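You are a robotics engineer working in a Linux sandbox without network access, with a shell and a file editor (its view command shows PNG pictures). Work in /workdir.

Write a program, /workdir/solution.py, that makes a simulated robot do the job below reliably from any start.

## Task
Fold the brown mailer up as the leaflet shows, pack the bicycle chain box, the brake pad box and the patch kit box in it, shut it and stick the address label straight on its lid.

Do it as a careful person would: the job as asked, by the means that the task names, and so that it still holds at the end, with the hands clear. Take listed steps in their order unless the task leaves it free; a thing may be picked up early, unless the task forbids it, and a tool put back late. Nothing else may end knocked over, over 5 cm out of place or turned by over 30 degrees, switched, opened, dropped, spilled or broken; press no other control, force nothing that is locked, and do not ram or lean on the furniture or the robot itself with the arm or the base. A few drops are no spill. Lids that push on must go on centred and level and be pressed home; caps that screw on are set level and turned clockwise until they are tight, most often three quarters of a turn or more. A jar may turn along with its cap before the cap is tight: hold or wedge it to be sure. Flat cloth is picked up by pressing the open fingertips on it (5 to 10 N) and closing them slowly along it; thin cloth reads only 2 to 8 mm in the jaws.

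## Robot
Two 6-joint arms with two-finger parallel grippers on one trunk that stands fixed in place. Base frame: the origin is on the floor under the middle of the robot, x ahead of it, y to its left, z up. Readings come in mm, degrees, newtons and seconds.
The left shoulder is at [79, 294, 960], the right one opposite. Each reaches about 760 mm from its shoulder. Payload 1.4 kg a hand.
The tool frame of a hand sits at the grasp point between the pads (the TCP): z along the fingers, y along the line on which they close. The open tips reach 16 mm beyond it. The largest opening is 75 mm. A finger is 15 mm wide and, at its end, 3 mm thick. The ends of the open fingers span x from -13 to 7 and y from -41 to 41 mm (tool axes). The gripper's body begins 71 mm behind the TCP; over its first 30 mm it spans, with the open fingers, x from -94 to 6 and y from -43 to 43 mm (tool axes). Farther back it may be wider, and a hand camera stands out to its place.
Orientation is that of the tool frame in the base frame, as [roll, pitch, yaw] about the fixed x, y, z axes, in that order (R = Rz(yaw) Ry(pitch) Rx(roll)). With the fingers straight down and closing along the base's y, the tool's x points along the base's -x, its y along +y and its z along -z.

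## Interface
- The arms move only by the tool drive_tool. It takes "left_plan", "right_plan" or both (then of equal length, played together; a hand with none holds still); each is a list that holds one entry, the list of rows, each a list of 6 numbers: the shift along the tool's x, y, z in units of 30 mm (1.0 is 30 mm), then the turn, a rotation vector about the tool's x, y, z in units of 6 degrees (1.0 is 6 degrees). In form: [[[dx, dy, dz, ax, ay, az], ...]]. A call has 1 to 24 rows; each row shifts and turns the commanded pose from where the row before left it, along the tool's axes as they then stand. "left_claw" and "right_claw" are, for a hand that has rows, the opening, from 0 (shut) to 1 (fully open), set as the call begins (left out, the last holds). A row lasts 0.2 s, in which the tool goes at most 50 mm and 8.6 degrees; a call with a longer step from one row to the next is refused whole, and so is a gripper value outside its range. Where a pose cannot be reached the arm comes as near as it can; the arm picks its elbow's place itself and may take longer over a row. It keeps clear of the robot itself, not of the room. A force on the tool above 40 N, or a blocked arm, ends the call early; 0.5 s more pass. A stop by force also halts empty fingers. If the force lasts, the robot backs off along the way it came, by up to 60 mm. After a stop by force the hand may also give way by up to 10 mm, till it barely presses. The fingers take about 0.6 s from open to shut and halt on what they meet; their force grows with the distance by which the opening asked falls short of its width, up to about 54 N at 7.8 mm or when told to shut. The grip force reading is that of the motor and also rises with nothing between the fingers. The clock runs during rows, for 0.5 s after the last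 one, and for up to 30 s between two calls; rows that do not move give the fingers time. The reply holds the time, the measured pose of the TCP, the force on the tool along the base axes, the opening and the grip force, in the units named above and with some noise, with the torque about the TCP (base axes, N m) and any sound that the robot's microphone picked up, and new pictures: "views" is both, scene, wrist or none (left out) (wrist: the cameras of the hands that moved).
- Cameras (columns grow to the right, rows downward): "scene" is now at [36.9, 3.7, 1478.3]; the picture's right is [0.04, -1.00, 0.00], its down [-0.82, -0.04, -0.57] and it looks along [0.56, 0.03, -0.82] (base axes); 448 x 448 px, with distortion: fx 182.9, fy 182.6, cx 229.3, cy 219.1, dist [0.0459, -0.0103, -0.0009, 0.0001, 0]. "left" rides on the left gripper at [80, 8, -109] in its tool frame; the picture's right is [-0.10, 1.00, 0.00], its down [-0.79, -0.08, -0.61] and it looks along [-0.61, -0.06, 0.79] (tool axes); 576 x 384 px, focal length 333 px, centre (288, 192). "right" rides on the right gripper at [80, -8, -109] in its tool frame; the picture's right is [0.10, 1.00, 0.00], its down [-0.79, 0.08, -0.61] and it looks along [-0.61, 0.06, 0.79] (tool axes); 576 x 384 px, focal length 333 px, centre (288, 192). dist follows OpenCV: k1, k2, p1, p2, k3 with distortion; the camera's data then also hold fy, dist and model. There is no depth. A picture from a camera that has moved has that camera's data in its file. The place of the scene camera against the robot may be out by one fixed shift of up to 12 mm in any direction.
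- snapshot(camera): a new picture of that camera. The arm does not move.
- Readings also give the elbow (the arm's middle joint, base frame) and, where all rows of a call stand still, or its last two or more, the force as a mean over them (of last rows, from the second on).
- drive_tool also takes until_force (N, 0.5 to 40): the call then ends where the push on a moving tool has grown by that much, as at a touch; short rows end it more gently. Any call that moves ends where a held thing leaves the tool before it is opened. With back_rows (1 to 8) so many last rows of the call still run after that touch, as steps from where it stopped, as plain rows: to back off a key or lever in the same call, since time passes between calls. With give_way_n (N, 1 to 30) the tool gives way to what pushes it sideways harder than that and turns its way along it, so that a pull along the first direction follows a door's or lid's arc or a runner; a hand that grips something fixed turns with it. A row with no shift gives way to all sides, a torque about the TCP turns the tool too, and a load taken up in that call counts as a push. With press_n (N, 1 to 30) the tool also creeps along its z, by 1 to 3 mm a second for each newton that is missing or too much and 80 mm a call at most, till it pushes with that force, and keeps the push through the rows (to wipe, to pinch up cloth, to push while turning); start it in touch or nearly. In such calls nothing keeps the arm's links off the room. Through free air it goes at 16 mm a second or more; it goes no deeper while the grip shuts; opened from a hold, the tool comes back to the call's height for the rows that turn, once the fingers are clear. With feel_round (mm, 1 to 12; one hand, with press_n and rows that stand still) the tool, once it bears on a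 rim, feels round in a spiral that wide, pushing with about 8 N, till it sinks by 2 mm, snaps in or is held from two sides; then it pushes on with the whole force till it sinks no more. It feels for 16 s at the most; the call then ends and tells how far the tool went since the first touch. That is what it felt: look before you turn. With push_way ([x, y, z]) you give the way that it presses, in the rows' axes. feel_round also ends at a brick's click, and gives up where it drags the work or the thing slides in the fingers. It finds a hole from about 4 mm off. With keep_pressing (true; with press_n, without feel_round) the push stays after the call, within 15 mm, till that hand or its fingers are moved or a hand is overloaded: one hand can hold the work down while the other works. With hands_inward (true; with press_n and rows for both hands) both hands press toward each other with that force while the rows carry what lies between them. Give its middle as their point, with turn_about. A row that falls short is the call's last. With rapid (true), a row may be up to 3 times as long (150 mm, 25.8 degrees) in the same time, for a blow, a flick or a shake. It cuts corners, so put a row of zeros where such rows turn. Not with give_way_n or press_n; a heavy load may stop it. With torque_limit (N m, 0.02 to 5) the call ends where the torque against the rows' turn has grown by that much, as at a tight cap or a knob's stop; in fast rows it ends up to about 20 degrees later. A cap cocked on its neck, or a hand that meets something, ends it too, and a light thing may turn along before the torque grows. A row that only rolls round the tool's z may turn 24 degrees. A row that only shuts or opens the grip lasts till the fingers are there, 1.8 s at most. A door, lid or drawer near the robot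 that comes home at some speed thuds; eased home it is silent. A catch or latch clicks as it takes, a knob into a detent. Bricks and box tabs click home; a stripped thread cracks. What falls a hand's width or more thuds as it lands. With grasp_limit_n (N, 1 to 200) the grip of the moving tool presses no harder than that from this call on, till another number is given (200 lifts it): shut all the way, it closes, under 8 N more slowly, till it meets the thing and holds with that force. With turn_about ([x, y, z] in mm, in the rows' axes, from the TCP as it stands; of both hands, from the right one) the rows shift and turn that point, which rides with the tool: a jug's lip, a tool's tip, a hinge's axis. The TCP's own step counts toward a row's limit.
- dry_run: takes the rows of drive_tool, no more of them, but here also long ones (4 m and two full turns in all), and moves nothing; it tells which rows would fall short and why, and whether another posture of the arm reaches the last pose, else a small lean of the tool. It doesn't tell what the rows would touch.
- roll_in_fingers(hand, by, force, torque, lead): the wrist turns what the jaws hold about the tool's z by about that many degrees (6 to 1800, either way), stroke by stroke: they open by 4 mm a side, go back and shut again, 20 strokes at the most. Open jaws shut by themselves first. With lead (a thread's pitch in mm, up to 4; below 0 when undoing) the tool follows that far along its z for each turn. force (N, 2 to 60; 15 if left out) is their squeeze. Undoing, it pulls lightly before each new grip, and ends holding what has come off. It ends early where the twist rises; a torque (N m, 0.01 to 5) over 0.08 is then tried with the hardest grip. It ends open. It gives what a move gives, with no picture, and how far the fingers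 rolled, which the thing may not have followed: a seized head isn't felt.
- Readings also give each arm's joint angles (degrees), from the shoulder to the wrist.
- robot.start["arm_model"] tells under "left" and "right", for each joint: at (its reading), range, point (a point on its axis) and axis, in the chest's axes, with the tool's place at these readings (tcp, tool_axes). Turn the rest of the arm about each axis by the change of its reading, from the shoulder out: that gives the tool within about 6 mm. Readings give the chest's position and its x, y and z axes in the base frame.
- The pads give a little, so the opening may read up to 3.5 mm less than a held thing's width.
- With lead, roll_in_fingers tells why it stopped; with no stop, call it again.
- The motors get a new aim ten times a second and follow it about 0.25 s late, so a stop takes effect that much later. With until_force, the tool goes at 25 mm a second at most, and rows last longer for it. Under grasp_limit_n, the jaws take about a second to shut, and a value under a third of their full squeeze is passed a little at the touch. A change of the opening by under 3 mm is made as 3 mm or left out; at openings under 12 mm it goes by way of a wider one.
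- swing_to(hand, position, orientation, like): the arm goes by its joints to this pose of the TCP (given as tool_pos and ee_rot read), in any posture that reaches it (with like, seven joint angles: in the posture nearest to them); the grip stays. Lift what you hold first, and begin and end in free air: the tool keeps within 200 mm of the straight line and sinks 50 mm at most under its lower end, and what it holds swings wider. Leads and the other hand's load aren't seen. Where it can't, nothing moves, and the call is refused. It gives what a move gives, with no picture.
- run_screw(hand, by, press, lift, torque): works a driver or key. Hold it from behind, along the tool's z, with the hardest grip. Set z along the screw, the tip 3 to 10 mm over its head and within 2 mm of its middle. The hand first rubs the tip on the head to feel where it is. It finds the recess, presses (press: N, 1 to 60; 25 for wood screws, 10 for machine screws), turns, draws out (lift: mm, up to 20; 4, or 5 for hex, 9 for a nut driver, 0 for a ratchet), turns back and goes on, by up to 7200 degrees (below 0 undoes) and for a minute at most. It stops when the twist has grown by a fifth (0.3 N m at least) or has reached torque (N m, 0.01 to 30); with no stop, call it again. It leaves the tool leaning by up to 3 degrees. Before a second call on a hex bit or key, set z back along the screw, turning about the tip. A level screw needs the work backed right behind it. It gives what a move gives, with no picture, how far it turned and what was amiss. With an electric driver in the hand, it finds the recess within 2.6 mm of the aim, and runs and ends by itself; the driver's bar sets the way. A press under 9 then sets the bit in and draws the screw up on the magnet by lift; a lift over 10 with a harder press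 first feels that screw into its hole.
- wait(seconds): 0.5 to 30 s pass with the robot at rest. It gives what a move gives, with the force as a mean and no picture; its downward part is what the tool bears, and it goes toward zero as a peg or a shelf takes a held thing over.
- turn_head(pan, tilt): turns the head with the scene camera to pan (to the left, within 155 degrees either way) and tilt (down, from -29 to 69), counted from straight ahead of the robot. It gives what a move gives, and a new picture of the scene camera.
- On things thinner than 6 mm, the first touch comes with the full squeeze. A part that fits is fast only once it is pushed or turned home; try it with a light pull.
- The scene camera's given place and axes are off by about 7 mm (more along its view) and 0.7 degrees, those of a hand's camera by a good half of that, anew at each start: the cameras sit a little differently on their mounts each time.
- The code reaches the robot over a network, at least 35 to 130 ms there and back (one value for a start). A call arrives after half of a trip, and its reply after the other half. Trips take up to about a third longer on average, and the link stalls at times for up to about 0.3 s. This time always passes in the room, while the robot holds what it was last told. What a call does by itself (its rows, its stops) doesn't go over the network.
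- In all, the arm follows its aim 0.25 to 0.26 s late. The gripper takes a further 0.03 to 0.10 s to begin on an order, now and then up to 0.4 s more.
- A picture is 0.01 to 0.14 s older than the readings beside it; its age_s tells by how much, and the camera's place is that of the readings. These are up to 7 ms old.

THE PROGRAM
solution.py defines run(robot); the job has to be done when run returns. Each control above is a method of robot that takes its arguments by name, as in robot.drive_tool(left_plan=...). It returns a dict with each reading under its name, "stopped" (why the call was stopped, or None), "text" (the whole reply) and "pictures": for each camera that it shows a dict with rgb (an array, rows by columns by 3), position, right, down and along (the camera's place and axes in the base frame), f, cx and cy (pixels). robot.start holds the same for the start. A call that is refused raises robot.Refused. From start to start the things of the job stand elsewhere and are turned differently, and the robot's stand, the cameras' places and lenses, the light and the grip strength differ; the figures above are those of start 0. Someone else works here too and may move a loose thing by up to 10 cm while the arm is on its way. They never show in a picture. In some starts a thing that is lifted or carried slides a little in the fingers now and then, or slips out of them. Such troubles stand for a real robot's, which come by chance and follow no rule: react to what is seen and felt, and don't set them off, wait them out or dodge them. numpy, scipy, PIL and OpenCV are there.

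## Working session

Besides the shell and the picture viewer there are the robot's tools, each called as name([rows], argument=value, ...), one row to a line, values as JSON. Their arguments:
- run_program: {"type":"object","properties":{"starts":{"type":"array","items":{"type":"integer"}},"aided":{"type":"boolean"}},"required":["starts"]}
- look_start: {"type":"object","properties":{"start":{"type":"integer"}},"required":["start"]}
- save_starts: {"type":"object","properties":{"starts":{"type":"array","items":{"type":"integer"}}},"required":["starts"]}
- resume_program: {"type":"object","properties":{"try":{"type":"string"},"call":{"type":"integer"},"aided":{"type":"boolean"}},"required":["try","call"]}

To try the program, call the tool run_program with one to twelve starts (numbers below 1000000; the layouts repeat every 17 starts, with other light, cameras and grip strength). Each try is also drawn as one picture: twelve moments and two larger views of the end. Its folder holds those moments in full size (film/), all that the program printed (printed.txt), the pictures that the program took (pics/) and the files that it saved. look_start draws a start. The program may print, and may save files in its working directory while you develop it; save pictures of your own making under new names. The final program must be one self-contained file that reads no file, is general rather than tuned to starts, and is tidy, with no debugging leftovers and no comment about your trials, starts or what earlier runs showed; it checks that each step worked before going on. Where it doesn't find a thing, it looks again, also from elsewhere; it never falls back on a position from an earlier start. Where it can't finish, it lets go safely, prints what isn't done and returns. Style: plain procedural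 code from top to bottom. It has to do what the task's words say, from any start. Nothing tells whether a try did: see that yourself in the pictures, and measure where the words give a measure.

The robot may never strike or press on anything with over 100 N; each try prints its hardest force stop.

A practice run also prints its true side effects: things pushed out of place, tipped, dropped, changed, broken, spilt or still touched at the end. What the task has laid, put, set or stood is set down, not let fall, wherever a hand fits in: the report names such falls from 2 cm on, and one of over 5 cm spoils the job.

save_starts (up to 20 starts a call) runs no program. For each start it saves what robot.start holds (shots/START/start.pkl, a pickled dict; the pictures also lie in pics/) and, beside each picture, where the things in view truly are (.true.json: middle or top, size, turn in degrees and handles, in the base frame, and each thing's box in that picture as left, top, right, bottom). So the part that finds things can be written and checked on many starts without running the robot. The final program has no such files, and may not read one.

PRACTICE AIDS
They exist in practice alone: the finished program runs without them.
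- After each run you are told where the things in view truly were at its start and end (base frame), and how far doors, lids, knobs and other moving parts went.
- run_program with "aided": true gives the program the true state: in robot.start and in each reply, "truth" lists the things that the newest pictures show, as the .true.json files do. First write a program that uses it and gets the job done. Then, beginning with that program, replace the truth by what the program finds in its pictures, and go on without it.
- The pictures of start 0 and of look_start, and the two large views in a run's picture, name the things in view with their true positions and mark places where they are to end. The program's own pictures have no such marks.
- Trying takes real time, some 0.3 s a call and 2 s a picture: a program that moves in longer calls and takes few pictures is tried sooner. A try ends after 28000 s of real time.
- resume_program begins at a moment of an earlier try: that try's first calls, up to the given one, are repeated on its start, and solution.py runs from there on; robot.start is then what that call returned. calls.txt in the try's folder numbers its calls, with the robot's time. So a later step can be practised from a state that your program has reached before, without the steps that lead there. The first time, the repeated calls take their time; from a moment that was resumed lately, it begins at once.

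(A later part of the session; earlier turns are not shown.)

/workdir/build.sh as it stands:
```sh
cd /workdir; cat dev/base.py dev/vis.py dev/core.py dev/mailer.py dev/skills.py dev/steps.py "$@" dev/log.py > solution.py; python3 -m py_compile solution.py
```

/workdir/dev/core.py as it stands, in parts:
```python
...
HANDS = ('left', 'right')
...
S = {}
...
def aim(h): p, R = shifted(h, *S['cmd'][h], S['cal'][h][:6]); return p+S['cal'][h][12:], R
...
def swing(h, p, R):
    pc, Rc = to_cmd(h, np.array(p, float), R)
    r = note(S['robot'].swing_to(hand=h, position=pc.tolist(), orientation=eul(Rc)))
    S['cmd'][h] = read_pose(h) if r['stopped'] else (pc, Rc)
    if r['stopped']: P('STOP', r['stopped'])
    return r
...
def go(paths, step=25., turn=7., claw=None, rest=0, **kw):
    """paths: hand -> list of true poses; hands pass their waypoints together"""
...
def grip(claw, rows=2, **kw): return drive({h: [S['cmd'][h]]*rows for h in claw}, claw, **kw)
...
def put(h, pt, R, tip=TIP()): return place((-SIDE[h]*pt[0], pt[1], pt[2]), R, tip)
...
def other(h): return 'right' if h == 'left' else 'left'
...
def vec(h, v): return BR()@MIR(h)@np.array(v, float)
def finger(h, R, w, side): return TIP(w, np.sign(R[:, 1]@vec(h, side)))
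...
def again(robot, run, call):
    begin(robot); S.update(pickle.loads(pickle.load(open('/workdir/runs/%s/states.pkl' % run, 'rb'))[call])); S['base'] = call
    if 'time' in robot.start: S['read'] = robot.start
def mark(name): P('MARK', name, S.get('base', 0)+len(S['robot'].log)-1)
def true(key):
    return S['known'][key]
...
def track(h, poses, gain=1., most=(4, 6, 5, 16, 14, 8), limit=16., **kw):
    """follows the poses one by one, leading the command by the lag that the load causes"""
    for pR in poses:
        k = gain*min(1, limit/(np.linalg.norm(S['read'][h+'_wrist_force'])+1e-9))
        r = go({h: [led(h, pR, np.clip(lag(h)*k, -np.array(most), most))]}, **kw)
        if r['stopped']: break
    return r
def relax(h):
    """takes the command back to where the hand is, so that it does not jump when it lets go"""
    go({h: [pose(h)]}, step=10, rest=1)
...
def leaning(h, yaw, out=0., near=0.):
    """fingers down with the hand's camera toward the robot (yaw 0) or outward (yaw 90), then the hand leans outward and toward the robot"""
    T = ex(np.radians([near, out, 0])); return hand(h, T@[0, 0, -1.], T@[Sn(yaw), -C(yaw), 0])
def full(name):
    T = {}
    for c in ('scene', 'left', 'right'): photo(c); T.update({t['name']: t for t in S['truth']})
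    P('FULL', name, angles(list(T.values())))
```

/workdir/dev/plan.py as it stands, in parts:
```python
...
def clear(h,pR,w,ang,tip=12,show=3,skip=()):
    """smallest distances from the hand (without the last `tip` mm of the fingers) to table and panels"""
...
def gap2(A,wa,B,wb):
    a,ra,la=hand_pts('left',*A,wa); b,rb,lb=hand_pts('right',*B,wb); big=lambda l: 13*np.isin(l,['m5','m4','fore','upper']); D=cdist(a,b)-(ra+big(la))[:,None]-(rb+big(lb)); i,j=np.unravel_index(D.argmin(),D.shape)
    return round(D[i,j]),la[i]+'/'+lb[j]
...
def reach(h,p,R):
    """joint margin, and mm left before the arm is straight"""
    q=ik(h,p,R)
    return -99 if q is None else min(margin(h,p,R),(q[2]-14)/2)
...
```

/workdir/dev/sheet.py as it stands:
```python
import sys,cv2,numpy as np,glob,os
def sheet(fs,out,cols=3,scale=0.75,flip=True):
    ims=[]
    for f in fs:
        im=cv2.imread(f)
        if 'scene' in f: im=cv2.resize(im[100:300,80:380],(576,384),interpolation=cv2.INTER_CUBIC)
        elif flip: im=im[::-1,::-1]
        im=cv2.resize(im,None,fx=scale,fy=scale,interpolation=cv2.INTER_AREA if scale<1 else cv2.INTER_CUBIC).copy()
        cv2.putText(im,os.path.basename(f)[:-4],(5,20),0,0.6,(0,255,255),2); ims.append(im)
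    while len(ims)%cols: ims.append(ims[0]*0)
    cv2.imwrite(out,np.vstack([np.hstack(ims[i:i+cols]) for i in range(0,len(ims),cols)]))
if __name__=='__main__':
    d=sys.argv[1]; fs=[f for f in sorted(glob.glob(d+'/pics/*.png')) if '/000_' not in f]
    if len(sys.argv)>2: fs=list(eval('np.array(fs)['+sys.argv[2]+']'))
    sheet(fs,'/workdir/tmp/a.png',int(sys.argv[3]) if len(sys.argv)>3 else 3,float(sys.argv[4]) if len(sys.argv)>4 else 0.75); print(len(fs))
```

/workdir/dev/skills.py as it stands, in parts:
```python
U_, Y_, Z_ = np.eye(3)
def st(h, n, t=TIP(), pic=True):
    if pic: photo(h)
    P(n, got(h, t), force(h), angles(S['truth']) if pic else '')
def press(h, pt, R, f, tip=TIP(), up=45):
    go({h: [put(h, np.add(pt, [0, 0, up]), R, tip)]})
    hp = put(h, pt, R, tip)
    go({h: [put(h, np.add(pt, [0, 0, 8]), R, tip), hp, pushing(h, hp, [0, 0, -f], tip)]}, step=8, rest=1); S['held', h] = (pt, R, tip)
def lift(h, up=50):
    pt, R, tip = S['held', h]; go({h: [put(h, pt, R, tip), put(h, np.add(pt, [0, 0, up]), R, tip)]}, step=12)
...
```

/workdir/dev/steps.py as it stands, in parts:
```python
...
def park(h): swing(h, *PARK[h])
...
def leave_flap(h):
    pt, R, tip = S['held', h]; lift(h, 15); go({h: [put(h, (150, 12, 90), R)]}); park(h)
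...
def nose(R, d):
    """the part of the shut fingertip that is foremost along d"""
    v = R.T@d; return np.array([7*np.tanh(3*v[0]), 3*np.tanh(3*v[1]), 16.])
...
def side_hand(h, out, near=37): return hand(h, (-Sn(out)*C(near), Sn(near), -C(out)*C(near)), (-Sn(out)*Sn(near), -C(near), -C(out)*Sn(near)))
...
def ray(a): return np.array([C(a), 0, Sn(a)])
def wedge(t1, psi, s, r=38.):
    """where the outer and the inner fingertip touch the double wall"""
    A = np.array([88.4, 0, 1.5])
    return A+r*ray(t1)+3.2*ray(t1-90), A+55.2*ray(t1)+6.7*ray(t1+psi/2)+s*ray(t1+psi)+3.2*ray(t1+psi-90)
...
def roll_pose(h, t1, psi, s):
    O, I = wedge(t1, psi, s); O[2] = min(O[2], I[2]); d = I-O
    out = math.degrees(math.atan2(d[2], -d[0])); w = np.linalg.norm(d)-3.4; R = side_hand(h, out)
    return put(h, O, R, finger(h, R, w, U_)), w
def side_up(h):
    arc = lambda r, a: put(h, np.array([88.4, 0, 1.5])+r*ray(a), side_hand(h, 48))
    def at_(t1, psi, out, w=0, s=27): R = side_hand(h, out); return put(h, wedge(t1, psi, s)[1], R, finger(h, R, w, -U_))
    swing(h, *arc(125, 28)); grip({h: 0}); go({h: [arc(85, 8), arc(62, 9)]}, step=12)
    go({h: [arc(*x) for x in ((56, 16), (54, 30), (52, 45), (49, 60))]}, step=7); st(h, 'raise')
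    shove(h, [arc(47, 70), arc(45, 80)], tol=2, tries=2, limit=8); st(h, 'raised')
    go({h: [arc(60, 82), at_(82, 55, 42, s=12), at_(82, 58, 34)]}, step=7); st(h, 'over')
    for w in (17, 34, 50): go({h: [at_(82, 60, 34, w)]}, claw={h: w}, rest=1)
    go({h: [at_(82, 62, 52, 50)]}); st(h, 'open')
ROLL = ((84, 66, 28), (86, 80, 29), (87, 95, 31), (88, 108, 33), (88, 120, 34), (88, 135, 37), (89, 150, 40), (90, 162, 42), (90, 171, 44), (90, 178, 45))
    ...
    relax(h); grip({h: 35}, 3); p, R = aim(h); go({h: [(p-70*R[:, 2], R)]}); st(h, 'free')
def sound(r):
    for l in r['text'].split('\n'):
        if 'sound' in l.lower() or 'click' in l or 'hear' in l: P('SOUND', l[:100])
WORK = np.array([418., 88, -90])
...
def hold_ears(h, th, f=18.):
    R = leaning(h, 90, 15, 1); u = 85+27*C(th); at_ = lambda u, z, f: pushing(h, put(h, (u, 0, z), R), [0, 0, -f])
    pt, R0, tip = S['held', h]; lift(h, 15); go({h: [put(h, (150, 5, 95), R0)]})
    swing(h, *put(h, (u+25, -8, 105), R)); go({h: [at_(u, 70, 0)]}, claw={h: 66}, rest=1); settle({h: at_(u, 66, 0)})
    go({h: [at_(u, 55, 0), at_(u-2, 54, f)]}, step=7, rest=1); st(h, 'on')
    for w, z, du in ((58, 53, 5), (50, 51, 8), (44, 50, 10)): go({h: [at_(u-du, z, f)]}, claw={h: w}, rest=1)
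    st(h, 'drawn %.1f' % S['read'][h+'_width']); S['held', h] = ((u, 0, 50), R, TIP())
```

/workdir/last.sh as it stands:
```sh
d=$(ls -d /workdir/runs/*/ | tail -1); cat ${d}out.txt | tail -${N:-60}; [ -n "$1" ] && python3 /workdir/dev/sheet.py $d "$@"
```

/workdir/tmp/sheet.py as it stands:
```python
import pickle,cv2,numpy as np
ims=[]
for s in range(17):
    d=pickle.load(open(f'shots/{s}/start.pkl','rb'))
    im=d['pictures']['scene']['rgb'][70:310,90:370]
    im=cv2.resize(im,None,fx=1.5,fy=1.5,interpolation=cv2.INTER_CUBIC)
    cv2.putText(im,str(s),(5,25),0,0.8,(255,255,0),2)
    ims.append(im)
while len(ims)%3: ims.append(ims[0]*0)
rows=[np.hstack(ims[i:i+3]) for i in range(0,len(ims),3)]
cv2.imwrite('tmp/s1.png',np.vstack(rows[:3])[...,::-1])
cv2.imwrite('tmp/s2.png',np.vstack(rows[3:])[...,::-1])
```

```bash
cd /workdir; N=80 sh last.sh
```

```text
pinch 2.1 [172.2  -9.2  34.1] [ 0.5 -0.7  0.4] lbe=82 lfe=81 rbe=83 rfe=79 riw=25 row=7 rwt=16 B[410  85 752] -92 t0
bent [105.4 -16.2  61.1] [-7.2  0.8 -1.6] lbe=82 lfe=81 rbe=83 rfe=79 riw=21 row=32 rwt=81 B[408  85 751] -93 t0
free [161.2 -37.8 104.7] [ 0.3 -1.8  0.9] lbe=82 lfe=81 rfe=79 riw=13 row=14 rwt=43 B[408  85 752] -93 t0
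MARK bent 247
raise [139.7  -3.1  22.3] [-8.2  2.8 -3.6] lbe=82 lfe=81 rbe=83 rfe=79 riw=12 row=24 rwt=40 B[408  85 751] -93 t0
raised [94.4 -0.1 47.2] [-1.5  1.   0.6] lbe=82 lfe=81 low=4 rbe=86 rfe=87 riw=12 row=80 rwt=40 B[408  85 758] -93 t4
over [88.1  0.3 70.7] [-2.1 -1.4  2.3] lbe=82 lfe=81 low=11 rbe=84 rfe=86 riw=12 row=77 rwt=40 B[408  86 768] -93 t11
open [94.9  4.1 59.6] [-1.4 -0.4 -2.8] lbe=82 lfe=81 low=12 rbe=90 rfe=89 riw=12 row=90 rwt=40 B[408  87 770] -93 t12
MARK sideup 264
roll 66 [101.5   5.5  40.3] [-4.   0.7 -1.9] lbe=82 lfe=81 low=13 rbe=100 rfe=108 riw=12 row=93 rwt=40 B[408  87 771] -93 t13
roll 80 [113.9   6.7  27.6] [-8.4 -0.8 -1.4] lbe=82 lfe=81 low=12 rbe=102 rfe=113 riw=12 row=94 rwt=40 B[408  87 770] -93 t12
roll 95 [119.2   6.7  29.6] [-11.7  -2.3  -1.7] lbe=82 lfe=81 low=8 rbe=102 rfe=111 riw=12 row=94 rwt=40 B[408  86 764] -93 t8
roll 108 [120.3   6.3  38.3] [-13.3  -2.2  -3. ] lbe=82 lfe=81 low=8 rbe=103 rfe=114 riw=12 row=94 rwt=40 B[408  86 764] -93 t8
roll 120 [117.4   6.2  39.5] [-11.8  -2.1  -3.1] lbe=82 lfe=81 low=6 rbe=121 rfe=141 riw=12 row=98 rwt=40 B[408  85 761] -93 t6
Traceback (most recent call last):
  File "solution.py", line 606, in run
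    try: main(L)
         ~~~~^^^
  File "solution.py", line 586, in main
    roll_in('right',lambda: hold_ears('left',81)); full('rolled'); mark('rolled')
    ~~~~~~~^^^^^^^^^^^^^^^^^^^^^^^^^^^^^^^^^^^^^^
  File "solution.py", line 563, in roll_in
    if psi == 120 and true(h[0]+'iw')+true(h[0]+'wt') < 90: raise RuntimeError('no wedge')
                                                            ^^^^^^^^^^^^^^^^^^^^^^^^^^^^^^
RuntimeError: no wedge
```

View /workdir/runs/048_start12/film.png

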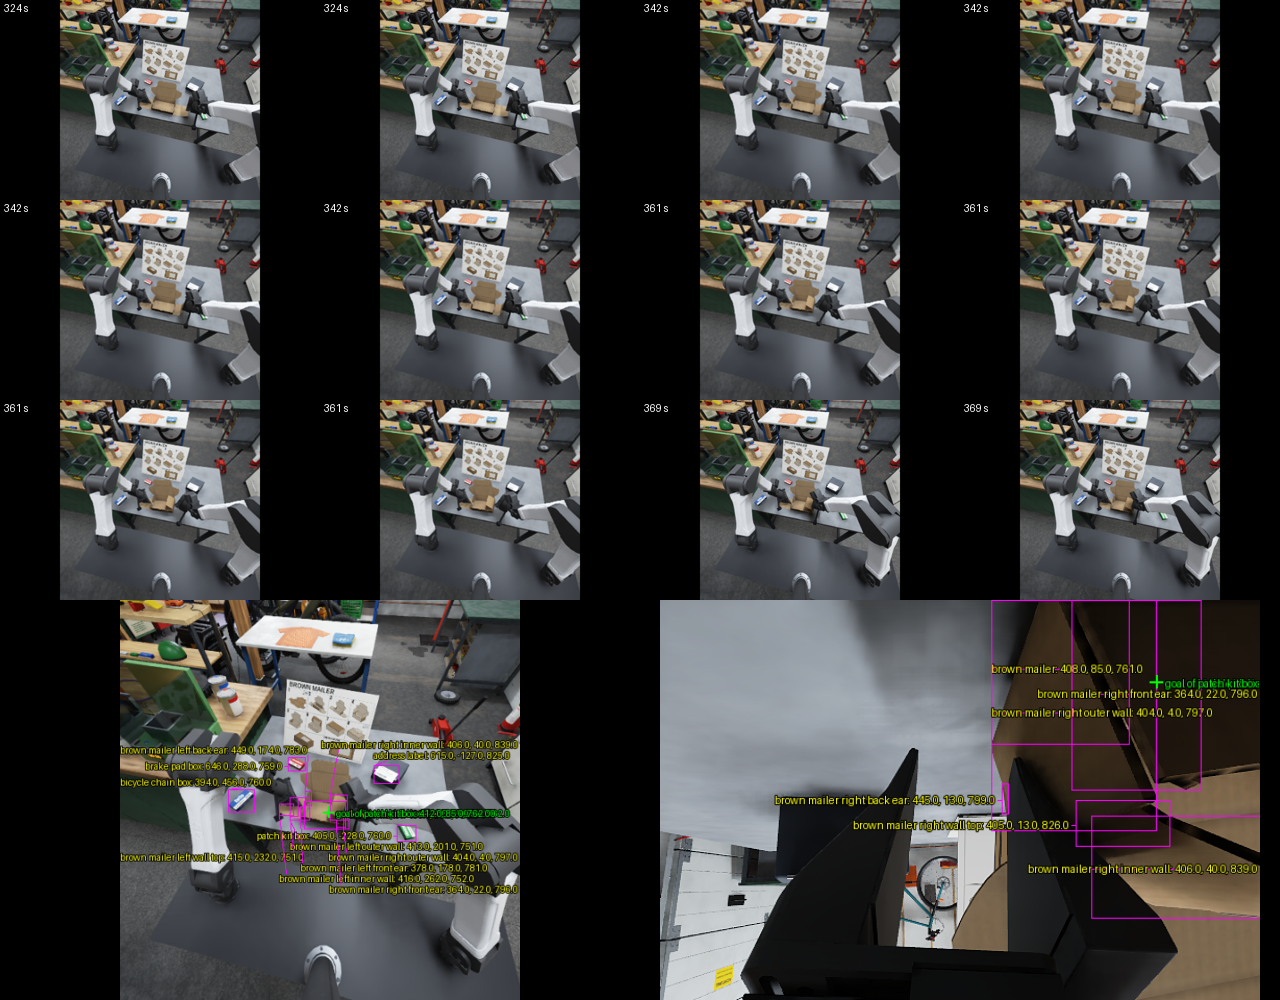

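```bash
cd /workdir; for r in 045 046 047; do echo == $r; cut -c1-170 runs/${r}_start12/out.txt | grep -v '^   ' | tail -42; done
```

```text
== 045
free [143.8 -42.9  45. ] [ 0.6 -1.   1. ] lbe=82 lfe=81 rbe=-6 rfe=-13 B[411  85 752] -92 t0
box [418.8  82.6 -92.2] lbe=82 lfe=81 rbe=-6 rfe=-13 B[411  85 752] -92 t0
FULL ears lbe=82 lfe=81 rbe=-6 rfe=-13 B[411  85 752] -92 t0
MARK ears 181
box [417.8  81.6 -92.2] fw=82 lbe=82 lfe=81 rfe=-13 B[410  84 751] -92 t0
MARK parked 186
top [53.6 27.7 19.8] [-1.3  1.2 -1.6] bw=73 lbe=82 lfe=81 rbe=147 rfe=-13 B[410  84 752] -92 t0
free [148.8  30.4  48.6] [-0.3 -2.6  0.8] lbe=82 lfe=81 rbe=83 rfe=-13 B[410  84 752] -92 t0
top [ 58.8 -23.4  20.2] [-0.8  0.7 -0.6] bw=73 fw=81 lbe=82 lfe=81 rbe=83 rfe=139 B[410  84 752] -92 t0
free [144.  -40.4  49.5] [ 1.9 -1.7  2.4] lbe=82 lfe=81 rbe=83 rfe=79 B[410  84 752] -92 t0
box [417.8  81.6 -92.2] lbe=82 lfe=81 rbe=83 rfe=79 B[410  84 752] -92 t0
FULL ears lbe=82 lfe=81 rbe=83 rfe=79 B[410  84 752] -92 t0
MARK ears 218
top [183.6 -23.1  40.4] [-8.5  3.5 -3.8] lbe=82 lfe=81 rbe=83 rfe=79 riw=28 rwt=18 B[410  85 751] -92 t0
out [233.4 -18.   60.7] [ 0.4 -0.9  2.7] lbe=82 lfe=81 rfe=79 riw=12 rwt=6 B[410  85 752] -92 t0
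MARK caught 233
box [417.8  81.6 -92.2] fw=81 lbe=82 lfe=81 riw=12 rwt=6 B[410  84 751] -92 t0
MARK parked 239
over [88.6 -0.4 65.4] [-0.9  0.3 -0.4] bw=73 fw=81 lbe=82 lfe=81 rbe=83 B[410  84 751] -92 t0
on [91.3  3.5 53.2] [ -1.2  -0.5 -20.3] bw=72 fw=90 lbe=80 lfe=78 rbe=83 B[410  84 752] -92 t0
drawn 42.0 [94.6 -1.9 48.8] [ -0.7   0.2 -20.6] bw=92 fw=93 lbe=75 lfe=74 rbe=83 B[410  84 754] -92 t2
FULL held bw=92 fw=93 lbe=75 lfe=74 rbe=83 B[410  84 754] -92 t2
MARK held 254
under [204.3 -15.9   9.6] [-0.8  0.3 -1.1] bw=92 fw=93 lbe=74 lfe=74 riw=12 rwt=6 B[410  84 754] -92 t1
raise [189.8 -14.8  29.7] [-1.7 -2.4  2.1] bw=92 fw=93 lbe=74 lfe=74 riw=20 rwt=13 B[410  84 753] -92 t1
raise [149.3 -13.1  65.7] [-1.3 -1.8  0.3] lbe=74 lfe=74 low=10 rbe=83 rfe=80 riw=22 row=15 rwt=16 B[410  86 766] -91 t10
raise [122.1  17.3  66.9] [-4.5 -0.1 -3.9] lbe=72 lfe=65 low=6 rbe=83 rfe=86 riw=13 row=45 rwt=9 B[422  93 761] -83 t6
raise [92.5  9.8 54.6] [-2.7  1.8 -4.8] lbe=64 lfe=53 rbe=88 rfe=89 riw=13 row=82 rwt=7 B[422  92 751] -83 t0
side up [90.6  1.1 47. ] [-1.2  0.4  0.4] lbe=65 lfe=53 low=4 rbe=87 rfe=89 riw=13 row=80 rwt=7 B[422  92 757] -83 t3
FULL sideup fw=91 lbe=65 lfe=53 low=4 rbe=87 rfe=89 riw=13 row=80 rwt=7 B[422  92 757] -83 t3
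MARK sideup 276
roll 118 [90.3 -1.1 39.5] [-1.6  0.7 -0.2] bw=75 fw=82 lbe=65 lfe=65 rbe=83 rfe=81 riw=13 row=55 rwt=8 B[397 186 751] -79 t0
roll 135 [91.4  0.1 35.2] [-0.7  1.4 -1.3] bw=75 fw=81 lbe=65 lfe=65 rbe=83 rfe=80 riw=14 row=56 rwt=8 B[397 189 751] -76 t0
roll 150 [87.4  1.9 29.2] [ 1.2 -2.6 -0.6] bw=75 fw=80 lbe=65 lfe=65 rbe=83 rfe=79 riw=14 row=51 rwt=8 B[397 190 751] -75 t0
roll 162 [92.4  3.9 19.1] [-0.9  0.5 -1.9] bw=75 fw=80 lbe=65 lfe=65 rbe=83 rfe=79 riw=16 row=42 rwt=9 B[397 191 752] -74 t0
roll 171 [91.3  0.5 11.8] [-1.  -0.6 -3. ] bw=75 fw=80 lbe=65 lfe=65 rbe=83 rfe=79 riw=16 row=38 rwt=9 B[396 191 752] -74 t0
roll 178 [93.5 -3.3  6.8] [-0.1 -0.1 -1. ] bw=75 fw=80 lbe=65 lfe=65 rbe=83 rfe=79 riw=12 row=39 rwt=7 B[396 191 751] -74 t0
squeeze 5.9 [86.9 -4.4  5.4] [-1.1  0.6 -0.1] bw=75 fw=80 lbe=65 lfe=65 rbe=83 rfe=79 riw=12 row=39 rwt=7 B[396 191 751] -74 t0
FULL squeezed bw=75 fw=80 lbe=65 lfe=65 rbe=83 rfe=79 riw=12 row=39 rwt=7 B[396 191 751] -74 t0
free [ 84.9 -44.4  59.6] [ 1.4 -2.5  1.2] bw=75 fw=79 lbe=65 lfe=65 rbe=83 rfe=79 riw=13 row=39 rwt=7 B[393 199 751] -71 t0
FULL rolled bw=75 fw=79 lbe=65 lfe=65 rbe=83 rfe=79 riw=13 row=39 rwt=7 B[393 199 751] -71 t0
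MARK rolled 307
== 046
under [203.6 -15.6   9. ] [-0.5 -0.7  1.4] lbe=82 lfe=81 rfe=79 riw=12 rwt=6 B[410  85 752] -92 t0
raise [190.4 -14.9  30.3] [-1.9 -0.5  0.9] lbe=82 lfe=81 rfe=79 riw=21 row=4 rwt=13 B[410  85 751] -92 t0
raise [146.4 -14.6  67.9] [-1.5 -0.8  0.4] lbe=82 lfe=81 low=11 rbe=83 rfe=79 riw=22 row=14 rwt=15 B[410  86 769] -92 t11
raise [108.1  -6.6  60.2] [-3.2  2.  -1.6] lbe=82 lfe=81 rbe=83 rfe=85 riw=13 row=73 rwt=8 B[410  84 752] -92 t0
raise [89.4  1.1 54.6] [-4.2  2.9 -4. ] lbe=82 lfe=81 rbe=97 rfe=103 riw=12 row=92 rwt=7 B[410  84 751] -92 t0
side up [92.2  0.1 44. ] [-1.5 -0.6  0.9] lbe=82 lfe=81 rbe=88 rfe=88 riw=12 row=86 rwt=7 B[410  85 755] -92 t2
MARK sideup 250
roll 118 [118.1   5.   39.4] [-12.   -1.2  -3.1] lbe=81 lfe=81 low=5 rbe=121 rfe=139 riw=12 row=98 rwt=8 B[410  85 759] -92 t5
MARK wedge 259
on [101.5 -36.2  17.6] [-0.5  0.  -0.4] bw=65 fw=71 lbe=82 lfe=75 low=4 rbe=83 rfe=80 riw=12 row=62 rwt=7 B[396 188 751] -100 t0
drawn 43.8 [ 95.9 -41.   11.4] [-1.3 -0.5 -1.1] bw=66 fw=71 lbe=82 lfe=75 low=4 rbe=83 rfe=80 riw=12 row=62 rwt=7 B[395 189 751] -100 t0
MARK propped 272
roll 135 [81.5  0.2 38.2] [-0.4  0.1  0.1] bw=66 fw=71 lbe=82 lfe=75 low=4 rbe=83 rfe=80 riw=12 row=59 rwt=7 B[397 192 751] -100 t0
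roll 150 [89.3 -0.8 28.1] [-0.5  0.7 -0.2] bw=66 fw=71 lbe=82 lfe=75 low=4 rbe=83 rfe=80 riw=12 row=55 rwt=7 B[397 192 751] -100 t0
roll 162 [93.4  1.  19.3] [-0.7 -0.2 -0.1] bw=66 fw=71 lbe=82 lfe=75 low=4 rbe=83 rfe=80 riw=12 row=55 rwt=7 B[397 192 751] -100 t0
roll 171 [92.4 -0.3 14. ] [-0.5  1.1 -2.4] bw=66 fw=71 lbe=82 lfe=75 low=4 rbe=83 rfe=80 riw=12 row=55 rwt=7 B[397 192 751] -100 t0
roll 178 [90.9  1.2 11.9] [ 0.5 -0.1  0. ] bw=66 fw=71 lbe=82 lfe=75 low=4 rbe=83 rfe=80 riw=12 row=55 rwt=7 B[397 192 751] -100 t0
squeeze 5.9 [83.6  1.  11.5] [-1.2  0.6 -0.9] bw=66 fw=71 lbe=82 lfe=75 low=4 rbe=83 rfe=80 riw=12 row=55 rwt=7 B[397 192 751] -100 t0
FULL squeezed bw=66 fw=71 lbe=82 lfe=75 low=4 rbe=83 rfe=80 riw=12 row=55 rwt=7 B[397 192 751] -100 t0
free [ 83.1 -41.2  66.5] [-1.   0.5  1.7] bw=66 fw=71 lbe=82 lfe=75 low=4 rbe=83 rfe=80 riw=12 row=55 rwt=7 B[397 192 751] -100 t0
FULL rolled bw=66 fw=71 lbe=82 lfe=75 low=4 rbe=83 rfe=80 riw=12 row=55 rwt=7 B[397 192 751] -100 t0
MARK rolled 294
FULL end bw=66 fw=71 lbe=82 lfe=75 low=4 rfe=80 riw=12 rwt=7 B[397 192 751] -100 t0
MARK end 300
== 047
under [195.5  -9.9   6.1] [0.4 0.2 0.1] lbe=82 lfe=81 rfe=79 riw=12 rwt=6 B[410  85 752] -92 t0
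pinch 2.1 [172.3  -9.7  31.8] [-0.7  0.8 -0.9] lbe=82 lfe=81 rbe=83 rfe=79 riw=25 row=7 rwt=16 B[410  84 751] -92 t0
bent [134.2 -12.1  32. ] [-2.1  1.7 -1.1] lbe=82 lfe=81 rbe=83 rfe=79 riw=99 rwt=17 B[410  84 751] -92 t0
free [183.4 -32.5  80.8] [ 0.8 -0.7  0.9] lbe=82 lfe=81 rfe=79 riw=53 rwt=7 B[410  84 752] -92 t0
MARK bent 248
raise [154.5  -2.5  43. ] [-1.1 -0.3  1.4] lbe=82 lfe=81 rbe=83 rfe=79 riw=70 row=5 rwt=10 B[410  84 755] -92 t2
raise [120.   -0.4  65.5] [-1.   0.3  0.1] lbe=82 lfe=81 rbe=83 rfe=79 riw=100 row=10 rwt=15 B[410  84 755] -92 t2
raised [91.5 -0.8 74.9] [-1.1  0.6  0.7] lbe=82 lfe=81 rbe=83 rfe=79 riw=56 B[410  84 752] -92 t0
open [101.1   2.2  55.9] [ 0.2  1.  -2.5] lbe=82 lfe=81 rbe=83 rfe=79 riw=49 rwt=5 B[410  84 752] -92 t0
MARK sideup 264
roll 80 [108.3  -0.1  34.7] [ 0.4 -0.3 -0.2] lbe=82 lfe=81 rbe=83 rfe=79 riw=49 rwt=5 B[410  84 752] -92 t0
roll 86 [99.6 -3.1 34.1] [ 0.5 -0.5  0.2] lbe=82 lfe=81 rbe=83 rfe=79 riw=48 rwt=5 B[410  84 752] -92 t0
roll 95 [94.3 -0.3 38.4] [-0.4 -0.6  1. ] lbe=82 lfe=81 rbe=83 rfe=79 riw=48 rwt=5 B[410  84 752] -92 t0
roll 108 [90.8  1.6 45.5] [-1.3 -1.2 -0.9] lbe=82 lfe=81 rbe=83 rfe=79 rwt=5 B[410  84 752] -92 t0
roll 120 [92.4 -0.4 39.8] [-0.9  0.2 -0.2] fw=81 lbe=82 lfe=81 rbe=83 rfe=79 rwt=5 B[410  84 752] -92 t0
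MARK wedge 274
on [90.8  3.2 53.7] [ -1.4   2.8 -17.2] fw=88 lbe=81 lfe=81 rbe=83 rfe=78 rwt=5 B[410  84 752] -92 t0
drawn 43.0 [90.  -1.1 49.6] [ -1.1   0.1 -17.4] lbe=82 lfe=82 rbe=83 rfe=78 rwt=5 B[410  84 752] -92 t0
MARK propped 287
roll 135 [91.5  0.6 37.5] [-4.1  1.7  0.7] lbe=81 lfe=82 rbe=83 rfe=76 rwt=5 B[410  84 752] -92 t0
roll 150 [89.7  2.1 36.1] [-1.   3.5 -5.5] fw=93 lbe=81 lfe=81 rbe=85 rfe=76 B[410  84 751] -92 t0
roll 162 [85.   0.2 33.4] [ -0.6   4.  -11.3] fw=93 lbe=81 lfe=81 rbe=91 rfe=76 B[410  84 751] -92 t0
roll 171 [72.5 11.  31.3] [  0.1   4.4 -10.8] bw=93 fw=93 lbe=80 lfe=74 rbe=109 rfe=76 B[416  83 751] -88 t0
roll 178 [69.5 11.7 30.5] [  2.6   4.2 -14.4] bw=93 fw=93 lbe=80 lfe=74 rbe=114 rfe=76 B[416  83 751] -88 t0
squeeze 5.6 [62.8 11.9 30.9] [  1.    4.5 -12.6] bw=93 fw=93 lbe=80 lfe=74 rbe=116 rfe=76 B[416  83 751] -88 t0
FULL squeezed bw=93 fw=93 lbe=80 lfe=74 rbe=116 rfe=76 B[416  83 751] -88 t0
MARK squeezed 302
free [ 65.6 -32.3  84.4] [ 1.7 -0.3  2.6] fw=93 lbe=80 lfe=74 rbe=99 rfe=76 B[416  83 752] -88 t0
FULL rolled bw=93 fw=93 lbe=80 lfe=74 rbe=99 rfe=76 B[416  83 752] -88 t0
MARK rolled 309
FULL end fw=88 lbe=81 lfe=75 riw=48 rwt=5 B[416  83 751] -88 t0
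MARK end 315
```

```bash
cd /workdir; cat dev/plan.py; cat tmp/p15.py | head -40
```

```text
import sys
for f in ('base','vis','core','mailer'): exec(open(f'/workdir/dev/{f}.py').read())
S['box']=np.array([430.,0,-90]); S['cal']={h:np.zeros(15) for h in HANDS}; S['out']=sys.stdout
def _finger():
    out=[]
    for z in np.r_[np.arange(16,-42,-3.),-42,-52,-62]:
        x0=np.interp(-z,[-16,0,20,33,42],[-6,-19,-47,-70,-95]); t=np.interp(-z,[-16,42,62],[3,22,25])
        for x in np.linspace(x0,7,max(3,int((7-x0)/5))): out+=[(x,0,z),(x,t,z)]
        for y in np.linspace(0,t,4)[1:-1]: out+=[(x0,y,z),(7,y,z)]
    return np.array(out)
FING=_finger()
BODY=np.array([(x,y,z) for x in np.linspace(-95,8,11) for y in np.linspace(-43,43,9) for z in (-62,-76,-90) if z==-62 or abs(y)==43 or x in(-95,8)])
def hand_pts(h,p,R,w):
    """points, radii, labels in the world"""
    L=[FING*[1,s,1]+[0,s*w/2,0] for s in(-1,1)]+[BODY,np.array([(-44,0,z) for z in range(-100,-200,-15)]),np.array([(86,8*SIDE[h],-118)])]
    pts=[p+a@R.T for a in L]; rad=[0,0,0,29,17]; lab=['f-','f+','body','cyl','cam']
    q=ik(h,p,R)
    if q is not None:
        _,_,J,A=fk(h,q,True); d=unit(np.cross(J[4]-J[3],A[3])); d=d*np.sign(d@(J[3]-J[2])) if 0 else -A[4]*(1 if h=='left' else -1)*-1
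        d=A[4]*np.sign(A[4]@np.cross(J[4]-J[3],A[3]))
        t=np.linspace(0,1,8)[:,None]
        pts+=[J[4]+d*np.array([[45],[60],[78]]),J[3]+(J[4]-J[3])*t[:4],J[2]+(J[3]-J[2])*t,J[1]+(J[2]-J[1])*t]; rad+=[36,38,38,45]; lab+=['m5','m4','fore','upper']
    return np.vstack(pts),np.repeat(rad,[len(a) for a in pts]).astype(float),np.repeat(lab,[len(a) for a in pts])
def poly_dist(P,poly):
    poly=np.array(poly,float); a=poly; b=np.roll(poly,-1,0); e=b-a; d=P[:,None,:2]-a
    t=np.clip((d*e).sum(2)/((e*e).sum(1)+1e-9),0,1); dist=np.linalg.norm(d-t[...,None]*e,axis=2).min(1)
    ins=((((a[:,1]>P[:,None,1])!=(b[:,1]>P[:,None,1]))&(P[:,None,0]<a[:,0]+e[:,0]*d[...,1]/(e[:,1]+1e-12))).sum(1)%2)==1
    return np.hypot(np.where(ins,0,dist),P[:,2])
def clear(h,pR,w,ang,tip=12,show=3,skip=()):
    """smallest distances from the hand (without the last `tip` mm of the fingers) to table and panels"""
    pts,rad,lab=hand_pts(h,*pR,w); loc=(pts-pR[0])@pR[1]; m=loc[:,2]<=16-tip
    Rm,tm=box_frame(); Q=((pts-tm)@Rm+[0,0,CARD])[m]; rad,lab=rad[m],lab[m]; out=[]
    d=Q[:,2]-rad; out.append((d.min(),'table',lab[d.argmin()]))
    for n,(R,t) in frames(ang).items():
        if n in skip: continue
        d=poly_dist((Q-t)@R,PANELS[n][3])-1.5-rad; out.append((d.min(),n,lab[d.argmin()]))
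    out.sort(); return out if show is None else ' '.join('%s/%s %.0f'%(b,c,a) for a,b,c in out[:show])
from scipy.spatial.distance import cdist
def gap2(A,wa,B,wb):
    a,ra,la=hand_pts('left',*A,wa); b,rb,lb=hand_pts('right',*B,wb); big=lambda l: 13*np.isin(l,['m5','m4','fore','upper']); D=cdist(a,b)-(ra+big(la))[:,None]-(rb+big(lb)); i,j=np.unravel_index(D.argmin(),D.shape)
    return round(D[i,j]),la[i]+'/'+lb[j]
import itertools
BOXES=[np.array([425.,20,-90]),np.array([425.,70,-90])]
def reach(h,p,R):
    """joint margin, and mm left before the arm is straight"""
    q=ik(h,p,R)
    return -99 if q is None else min(margin(h,p,R),(q[2]-14)/2)
def on(panel,ang,pt,side=0):
    """mailer coordinates of a flat point of a panel; side +1 = inner (upper) face"""
    R,t=frames(ang)[panel]; return R@np.array([pt[0],pt[1],side*1.5])+t
def search(h,items,w=0,tip=None,yaws=range(-75,151,15),pitches=range(-30,61,10),rolls=range(-45,61,15),others=(),n=5,cap=12,trim=12,skip=()):
    """items: (point in mirrored coords, angles); others: functions giving (pose,width) of the other hand"""
    tip=TIP() if tip is None else tip; out=[]
    for o in itertools.product(yaws,pitches,rolls):
        m=99
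        for b in BOXES:
            S['box']=b; R=HR(h,*o); m=min([m]+[reach(h,*put(h,pt,R,tip)) for pt,a in items])
        if m<4: continue
        c=99;g=99; S['box']=BOXES[0]; R=HR(h,*o)
        for pt,a in items:
            r=clear(h,put(h,pt,R,tip),w,a,trim,None,skip)[0]
            if r[0]<c: c,cw=r[0],r[1]+'/'+r[2]
            if c<-1: break
        if c<-1: continue
        for b in BOXES:
            S['box']=b; R=HR(h,*o)
            for f in others:
                for pt,a in items[::max(1,len(items)-1)]:
                    A=(put(h,pt,R,tip),w); B=f(); g=min(g,gap2(*A,*B)[0] if h=='left' else gap2(*B,*A)[0])
        out.append((min(c,cap)+min(m,15)/5+min(g-10,30)/4*(1 if g>10 else 4),o,round(m),round(c,1),cw,g))
    out.sort(reverse=True); S['box']=BOXES[0]
    for r in out[:n]: print('  ',r[1:])
exec(open('/workdir/dev/skills.py').read())
def score(h,pt,o,a,w=0,tip=None,other=None,trim=12,skip=(),boxes=None,tipf=None):
    """(clearance, what, reach, gap)"""
    boxes=boxes or BOXES; m=99; g=99
    for b in boxes:
        S['box']=b; R=leaning(h,*o); t=tipf(R) if tipf else TIP() if tip is None else tip; pR=put(h,pt,R,t); m=min(m,reach(h,*pR))
        if m<0: return -99,'',m,0
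    a2={(k if k in PANELS else k):v for k,v in a.items()}
    c=clear(h,pR,w,a2,trim,None,skip)[0]
    if other and c[0]>-1:
        for b in boxes:
            S['box']=b; R=leaning(h,*o); A=(put(h,pt,R,t),w); B=other(); g=min(g,gap2(*A,*B)[0] if h=='left' else gap2(*B,*A)[0])
    return round(c[0],1),c[1]+'/'+c[2],round(m),g
def best(h,items,yaws=range(-75,151,15),outs=range(-20,61,10),nears=range(-30,61,10),n=4,cap=8,**k):
    out=[]
    for o in itertools.product(yaws,outs,nears):
        if np.hypot(*o[1:])>66: continue
        rs=[]
        for pt,a in items:
            r=score(h,pt,o,a,**k); rs.append(r)
            if r[0]<-.5: break
        c=min(rs); m=min(r[2] for r in rs); g=min(r[3] for r in rs)
        if c[0]>-.5 and m>=3: out.append((min(c[0],cap)+min(m,15)/5+min(g-10,30)/6*(1 if g>10 else 6)-np.hypot(*o[1:])/100,o,c[:2],m,g))
    out.sort(reverse=True)
    for r in out[:n]: print('  ',r[1:])
    return out
exec(open('dev/plan.py').read()); exec(open('dev/steps.py').read())
S['box']=WORK.copy()
for h in HANDS:
  k=h[0]; A=lambda t1,psi: {'fw':82,'bw':82,k+'be':82,k+'fe':82,k+'ow':t1,k+'wt':psi/2,k+'iw':psi/2}; H=put(other(h),(114,12,3),HR(other(h),-30,0,38))
  G=lambda pR,w: (gap2(pR,w,H,0) if h=='left' else gap2(H,0,pR,w))[0]
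  for t1,psi in ((37,72),(46,88)):
    pR=put(h, wedge(t1, psi, 37)[1]-3.2*ray(t1+psi-90)-8*Y_, side_hand(h, 90-t1-psi, 30+t1/9)); print(h,'bend',psi,round(reach(h,*pR)),G(pR,3),clear(h,pR,3,A(t1,psi),show=2,skip=(k+'iw',)))
  pR=put(h, np.array([88.4, 0, 1.5])+125*ray(28), side_hand(h, 48)); print(round(reach(h,*pR)))
```

```bash
cd /workdir; cat > tmp/p16.py <<'E'
exec(open('dev/plan.py').read()); exec(open('dev/steps.py').read())
S['box']=WORK.copy()
for h in HANDS:
  o=other(h); k=h[0]; ko=o[0]
  bend=[(put(h, wedge(t1, psi, 37)[1]-3.2*ray(t1+psi-90)-8*Y_, side_hand(h, 90-t1-psi, 30+t1/9)),3) for t1,psi in ((37,72),(46,88))]
  roll=[roll_pose(h,*x) for x in (ROLL[0],ROLL[4],ROLL[6],ROLL[-1])]
  ang={'fw':78,'bw':75,ko+'be':82,ko+'fe':82,k+'be':82,k+'fe':82}
  if h=='left': ang.update(row=90,rwt=90,riw=90)
  out=[]
  for u in (20,35,50):
   for y in (-10,10):
    for ori in itertools.product(range(-60,151,30),(10,20,30,40),(-15,0,15)):
      H=put(o,(u,y,3),leaning(o,*ori)); m=reach(o,*H)
      if m<5: continue
      c=clear(o,H,0,ang,12,None,('base',))[0]
      if c[0]<3: continue
      G=lambda pR,w: (gap2(pR,w,H,0) if h=='left' else gap2(H,0,pR,w))[0]
      gb=[G(*x) for x in bend]; gr=[G(*x) for x in roll]
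      out.append((min(gr),u,y,ori,round(m),round(c[0]),c[1],gb,gr))
  out.sort(reverse=True); print('worker',h)
  for r in out[:8]: print('  ',r[1:])
  out.sort(key=lambda r:-min(r[-2]+r[-1]))
  print('  with bend')
  for r in out[:5]: print('  ',r[1:])
E
python3 tmp/p16.py
```

```text
worker left
   (20, -10, (90, 40, 0), 40, 4, 'riw', [30, -55], [58, 28, 18, 26])
   (35, -10, (90, 30, 0), 36, 5, 'riw', [15, -69], [51, 24, 14, 19])
   (20, -10, (90, 30, 0), 35, 12, 'fw', [5, -81], [39, 9, 1, 5])
   (50, -10, (90, 20, 0), 32, 4, 'riw', [5, -79], [47, 23, 0, 4])
   (20, 10, (60, 30, 15), 39, 4, 'rwt', [0, -71], [48, 16, 0, 6])
   (35, 10, (120, 20, 0), 31, 6, 'riw', [0, -82], [36, 12, -8, -6])
   (20, -10, (60, 30, 15), 41, 4, 'rwt', [-9, -77], [43, 15, -10, -3])
   (35, -10, (90, 20, 0), 30, 15, 'table', [-3, -79], [32, 9, -11, -9])
  with bend
   (20, -10, (150, 10, -15), 12, 4, 'l', [-37, -50], [38, -7, -21, -13])
   (20, -10, (90, 10, 0), 19, 16, 'table', [-50, -50], [3, -20, -39, -39])
   (20, -10, (90, 40, 0), 40, 4, 'riw', [30, -55], [58, 28, 18, 26])
   (35, -10, (90, 10, 0), 22, 16, 'table', [-36, -57], [16, -11, -27, -30])
   (20, 10, (60, 10, 15), 25, 6, 'l', [-32, -62], [11, -15, -42, -45])
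worker right
   (50, 10, (120, 30, 0), 17, 3, 'tf', [20, -49], [67, 42, 32, 40])
   (20, -10, (30, 30, 15), 53, 3, 'l', [16, -64], [73, 40, 23, 27])
   (35, 10, (60, 30, 15), 53, 9, 'lbe', [14, -61], [60, 31, 17, 26])
   (35, -10, (120, 30, 0), 21, 4, 'lfe', [8, -67], [61, 26, 17, 23])
   (20, 10, (90, 40, 15), 47, 4, 'lfe', [17, -64], [56, 25, 16, 24])
   (35, -10, (60, 30, 15), 50, 8, 'fw', [6, -67], [56, 29, 13, 19])
   (50, 10, (60, 20, 15), 51, 7, 'lbe', [-5, -58], [55, 26, 6, 10])
   (35, 10, (90, 30, 15), 50, 7, 'lfe', [0, -67], [50, 22, 6, 12])
  with bend
   (50, 10, (120, 30, 0), 17, 3, 'tf', [20, -49], [67, 42, 32, 40])
   (35, 10, (120, 20, 0), 23, 4, 'tf', [-26, -54], [36, 12, -11, -2])
   (50, -10, (30, 10, 15), 50, 5, 'l', [-22, -57], [62, 26, -11, -7])
   (35, -10, (90, 20, 0), 47, 3, 'tf', [-32, -57], [32, 9, -16, -6])
   (50, 10, (60, 20, 15), 51, 7, 'lbe', [-5, -58], [55, 26, 6, 10])
```

```bash
cd /workdir; python3 - <<'E'
import re
s=open('dev/steps.py').read()
i=s.index('def side_up(h):'); j=s.index('def sound(r):')
s=s[:i]+'''def hold_floor(h, f=22):
    R = leaning(h, 90, 32, 0); swing(h, *put(h, (70, -10, 105), R)); grip({h: 0}); press(h, (33, -10, 3), R, f)
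def side_up(h):
    def at_(t1, psi, out, s=35): R = side_hand(h, out); return put(h, wedge(t1, psi, s)[1], R, nose(R, vec(h, ray(t1+psi+90))))
    p, R = at_(0, 40, 52); swing(h, p-50*R[:, 2], R); grip({h: 0}); go({h: [(p, R)]}, step=12)
    go({h: [at_(*x) for x in ((10, 52, 52), (25, 56, 52), (45, 56, 50), (65, 58, 44))]}, step=8, rest=1); st(h, 'raise')
    for x in ((80, 64, 38), (86, 76, 33), (88, 90, 28)): track(h, [at_(*x)], limit=7, rest=1); st(h, 'over')
ROLL = ((88, 108, 35), (88, 120, 35), (88, 135, 37), (89, 150, 40), (90, 162, 42), (90, 171, 44), (90, 178, 45))
def straddle(h):
    pR, w = roll_pose(h, 88, 92, 35); R = pR[1]
    for k in (.33, .66, 1): track(h, [put(h, wedge(88, 92, 35)[1], R, finger(h, R, k*w, -U_))], claw={h: k*w}, rest=1, limit=7)
    st(h, 'open')
def roll_in(h):
    for t1, psi, s in ROLL:
        pR, w = roll_pose(h, t1, psi, s); r = track(h, [pR], claw={h: w}, rest=1, limit=9)
        if r['stopped']: track(h, [pR], claw={h: w}, rest=1, limit=9)
        st(h, 'roll %d' % psi, finger(h, pR[1], S['read'][h+'_width'], U_))
    grip({h: 6}, 5); st(h, 'squeeze %.1f' % S['read'][h+'_width']); full('squeezed'); mark('squeezed')
def unroll(h):
    relax(h); grip({h: 35}, 3); p, R = aim(h); go({h: [(p-70*R[:, 2], R)]}); st(h, 'free')
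'''+s[j:]
s=s.replace("pt, R0, tip = S['held', h]; lift(h, 15); go({h: [put(h, (150, 5, 95), R0)]})\n    swing(h, *put(h, (u+25, -8, 105), R));","pt, R0, tip = S['held', h]; lift(h, 65); go({h: [put(h, (u+10, -5, 90), R)]});")
open('dev/steps.py','w').write(s)
E
cat > dev/e31.py <<'E'
def main(robot):
    again(robot,'048_start12',247)
    leave_flap('left'); hold_floor('left'); mark('floor')
    side_up('right'); mark('sideup')
    straddle('right'); mark('straddled')
    if true('riw')+true('rwt') < 75: return
    hold_ears('left',81); full('ears'); mark('ears')
    roll_in('right'); unroll('right'); full('rolled')
    lift('left',40); park('left'); park('right'); full('end'); mark('end')
E
sh build.sh dev/e31.py
cat > tmp/p17.py <<'E'
exec(open('dev/plan.py').read()); exec(open('dev/steps.py').read())
S['box']=WORK.copy()
for h in HANDS:
  k=h[0]; A=lambda t1,psi: {'fw':82,'bw':78,k+'be':82,k+'fe':82,k+'ow':t1,k+'wt':psi*.75,k+'iw':psi*.25}; o=other(h); H=put(o,(33,-10,3),leaning(o,90,32,0))
  G=lambda pR,w: (gap2(pR,w,H,0) if h=='left' else gap2(H,0,pR,w))[0]
  def at_(t1, psi, out, s=35): R = side_hand(h, out); return put(h, wedge(t1, psi, s)[1], R, nose(R, vec(h, ray(t1+psi+90))))
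  for x in ((0,40,52),(10, 52, 52), (25, 56, 52), (45, 56, 50), (65, 58, 44),(80, 64, 38), (86, 76, 33), (88, 90, 28)):
    pR=at_(*x); print(h,x,round(reach(h,*pR)),G(pR,0),clear(h,pR,0,A(*x[:2]),show=2))
E
python3 tmp/p17.py
```

```text
left (0, 40, 52) 35 178 liw/f- -1 table/f+ 20
left (10, 52, 52) 36 161 liw/f- 3 lwt/f+ 40
left (25, 56, 52) 35 139 liw/f- 6 lwt/f+ 37
left (45, 56, 50) 33 111 liw/f- 10 lwt/f+ 35
left (65, 58, 44) 32 78 liw/f- 12 lwt/f+ 32
left (80, 64, 38) 33 52 liw/f+ 13 lwt/f+ 29
left (86, 76, 33) 35 39 liw/f+ 12 lwt/f+ 28
left (88, 90, 28) 36 32 liw/f+ 10 lwt/f+ 24
right (0, 40, 52) 29 178 riw/f+ -1 table/f- 19
right (10, 52, 52) 31 161 riw/f+ 3 rwt/f- 40
right (25, 56, 52) 32 139 riw/f+ 6 rwt/f- 37
right (45, 56, 50) 35 111 riw/f+ 10 rwt/f- 34
right (65, 58, 44) 41 78 riw/f+ 11 rwt/f- 32
right (80, 64, 38) 49 52 riw/f- 13 rwt/f- 29
right (86, 76, 33) 54 39 riw/f- 12 rwt/f- 28
right (88, 90, 28) 51 32 riw/f- 10 rwt/f- 24
```

resume_program(try="048_start12", call=247, aided=true)

```text
start 12: the program ran to its end; ended at 374 s after 22 calls; force stops 0; side effects: spares mailer is still touched; picture: runs/049_start12/film.png
truly, at the start (base frame, mm): brown mailer middle [404.0, 88.0, 751.0], turned -74.0 degrees; bicycle chain box middle [394.0, 456.0, 760.0], turned -21.0 degrees; brown mailer inside top [408.0, 89.0, 753.0], turned -74.0 degrees; brake pad box middle [646.0, 288.0, 759.0], turned -110.0 degrees; patch kit box middle [405.0, -228.0, 760.0], turned 27.0 degrees; address label middle [615.0, -127.0, 826.0], turned -114.0 degrees; brown mailer left wall top middle [363.0, 229.0, 751.0], turned to -0.0 degrees (shut 90.0, open 0.0); brown mailer left inner wall middle [355.0, 258.0, 751.0], turned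 to -0.0 degrees (shut 90.0, open 0.0); brown mailer left outer wall middle [372.0, 199.0, 751.0], turned to -0.0 degrees (shut 90.0, open 0.0); brown mailer left front ear middle [302.0, 169.0, 751.0], turned to -0.0 degrees (shut 90.0, open 0.0); brown mailer right front ear middle [361.0, -35.0, 751.0], turned to -0.0 degrees (shut 90.0, open 0.0); brown mailer left back ear middle [447.0, 211.0, 751.0], turned to 0.0 degrees (shut 90.0, open 0.0); brown mailer front wall middle [331.0, 67.0, 751.0], turned to 0.0 degrees (shut 90.0, open 0.0); brown mailer right outer wall middle [436.0, -24.0, 751.0], turned to -0.0 degrees (shut 90.0, open 0.0); brown mailer right wall top middle [445.0, -53.0, 751.0], turned to -0.0 degrees (shut 90.0, open 0.0); brown mailer right inner wall middle [453.0, -82.0, 751.0], turned to -0.0 degrees (shut 90.0, open 0.0)
truly, at the end (base frame, mm): brown mailer middle [408.0, 84.0, 751.0], turned -93.0 degrees; bicycle chain box middle [394.0, 456.0, 760.0], turned -21.0 degrees; brown mailer inside top [412.0, 84.0, 753.0], turned -93.0 degrees; brake pad box middle [646.0, 288.0, 759.0], turned -110.0 degrees; patch kit box middle [405.0, -228.0, 760.0], turned 27.0 degrees; address label middle [615.0, -127.0, 825.0], turned -114.0 degrees; brown mailer right front ear middle [372.0, -3.0, 780.0], turned to 78.8 degrees (shut 90.0, open 0.0); brown mailer left front ear middle [380.0, 174.0, 780.0], turned to 81.3 degrees (shut 90.0, open 0.0); brown mailer right back ear middle [440.0, -5.0, 782.0], turned to 83.2 degrees (shut 90.0, open 0.0); brown mailer front wall middle [355.0, 87.0, 778.0], turned to 81.0 degrees (shut 90.0, open 0.0); brown mailer left back ear middle [448.0, 171.0, 782.0], turned to 81.6 degrees (shut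 90.0, open 0.0); brown mailer right outer wall middle [403.0, -31.0, 757.0], turned to 12.1 degrees (shut 90.0, open 0.0); brown mailer left outer wall middle [413.0, 200.0, 751.0], turned to 0.0 degrees (shut 90.0, open 0.0); brown mailer back wall middle [465.0, 82.0, 778.0], turned to 73.3 degrees (shut 90.0, open 0.0); brown mailer right inner wall middle [401.0, -71.0, 794.0], turned to 12.5 degrees (shut 90.0, open 0.0); brown mailer right wall top middle [402.0, -60.0, 766.0], turned to 44.3 degrees (shut 90.0, open 0.0)
truly, parts that move: brown mailer left wall top turns from 90 (shut) to 0 (open) degrees: -0 at the start, -0 to 0.3 on the way, 0.3 at the end; brown mailer left inner wall turns from 90 (shut) to 0 (open) degrees: -0 at the start, -0 to -0 on the way, -0 at the end; brown mailer left outer wall turns from 90 (shut) to 0 (open) degrees: -0 at the start, -0 to 2.3 on the way, 0 at the end; brown mailer left front ear turns from 90 (shut) to 0 (open) degrees: -0 at the start, -0 to 81.3 on the way, 81.3 at the end; brown mailer right front ear turns from 90 (shut) to 0 (open) degrees: -0 at the start, -0 to 78.8 on the way, 78.8 at the end; brown mailer left back ear turns from 90 (shut) to 0 (open) degrees: 0 at the start, 0 to 81.7 on the way, 81.6 at the end; brown mailer front wall turns from 90 (shut) to 0 (open) degrees: 0 at the start, 0 to 81 on the way, 81 at the end; brown mailer right outer wall turns from 90 (shut) to 0 (open) degrees: -0 at the start, -0 to 31.9 on the way, 12.1 at the end
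```

```bash
cd /workdir; N=80 sh last.sh
```

```text
MARK floor 254
raise [99.8  3.3 87.8] [-0.7  0.6  1. ] bw=73 fw=81 lbe=82 lfe=81 rbe=83 rfe=79 riw=12 rwt=44 B[408  84 751] -93 t0
over [70.5  7.4 94. ] [-1.   0.6 -0.3] bw=73 fw=81 lbe=82 lfe=81 rbe=83 rfe=79 riw=12 row=12 B[408  84 751] -93 t0
over [57.5  4.3 79.6] [-2.6  1.1  0.1] bw=73 fw=81 lbe=82 lfe=81 rbe=83 rfe=79 riw=12 row=12 B[408  84 751] -93 t0
over [50.6  5.9 70.5] [-1.2  0.2 -0.1] bw=73 fw=81 lbe=82 lfe=81 rbe=83 rfe=79 row=12 B[408  84 751] -93 t0
MARK sideup 265
open [71.4 -0.3 51.8] [ 0.3 -1.  -0.2] bw=73 fw=81 lbe=82 lfe=81 rbe=83 rfe=79 riw=12 row=12 rwt=44 B[408  84 751] -93 t0
MARK straddled 269
```

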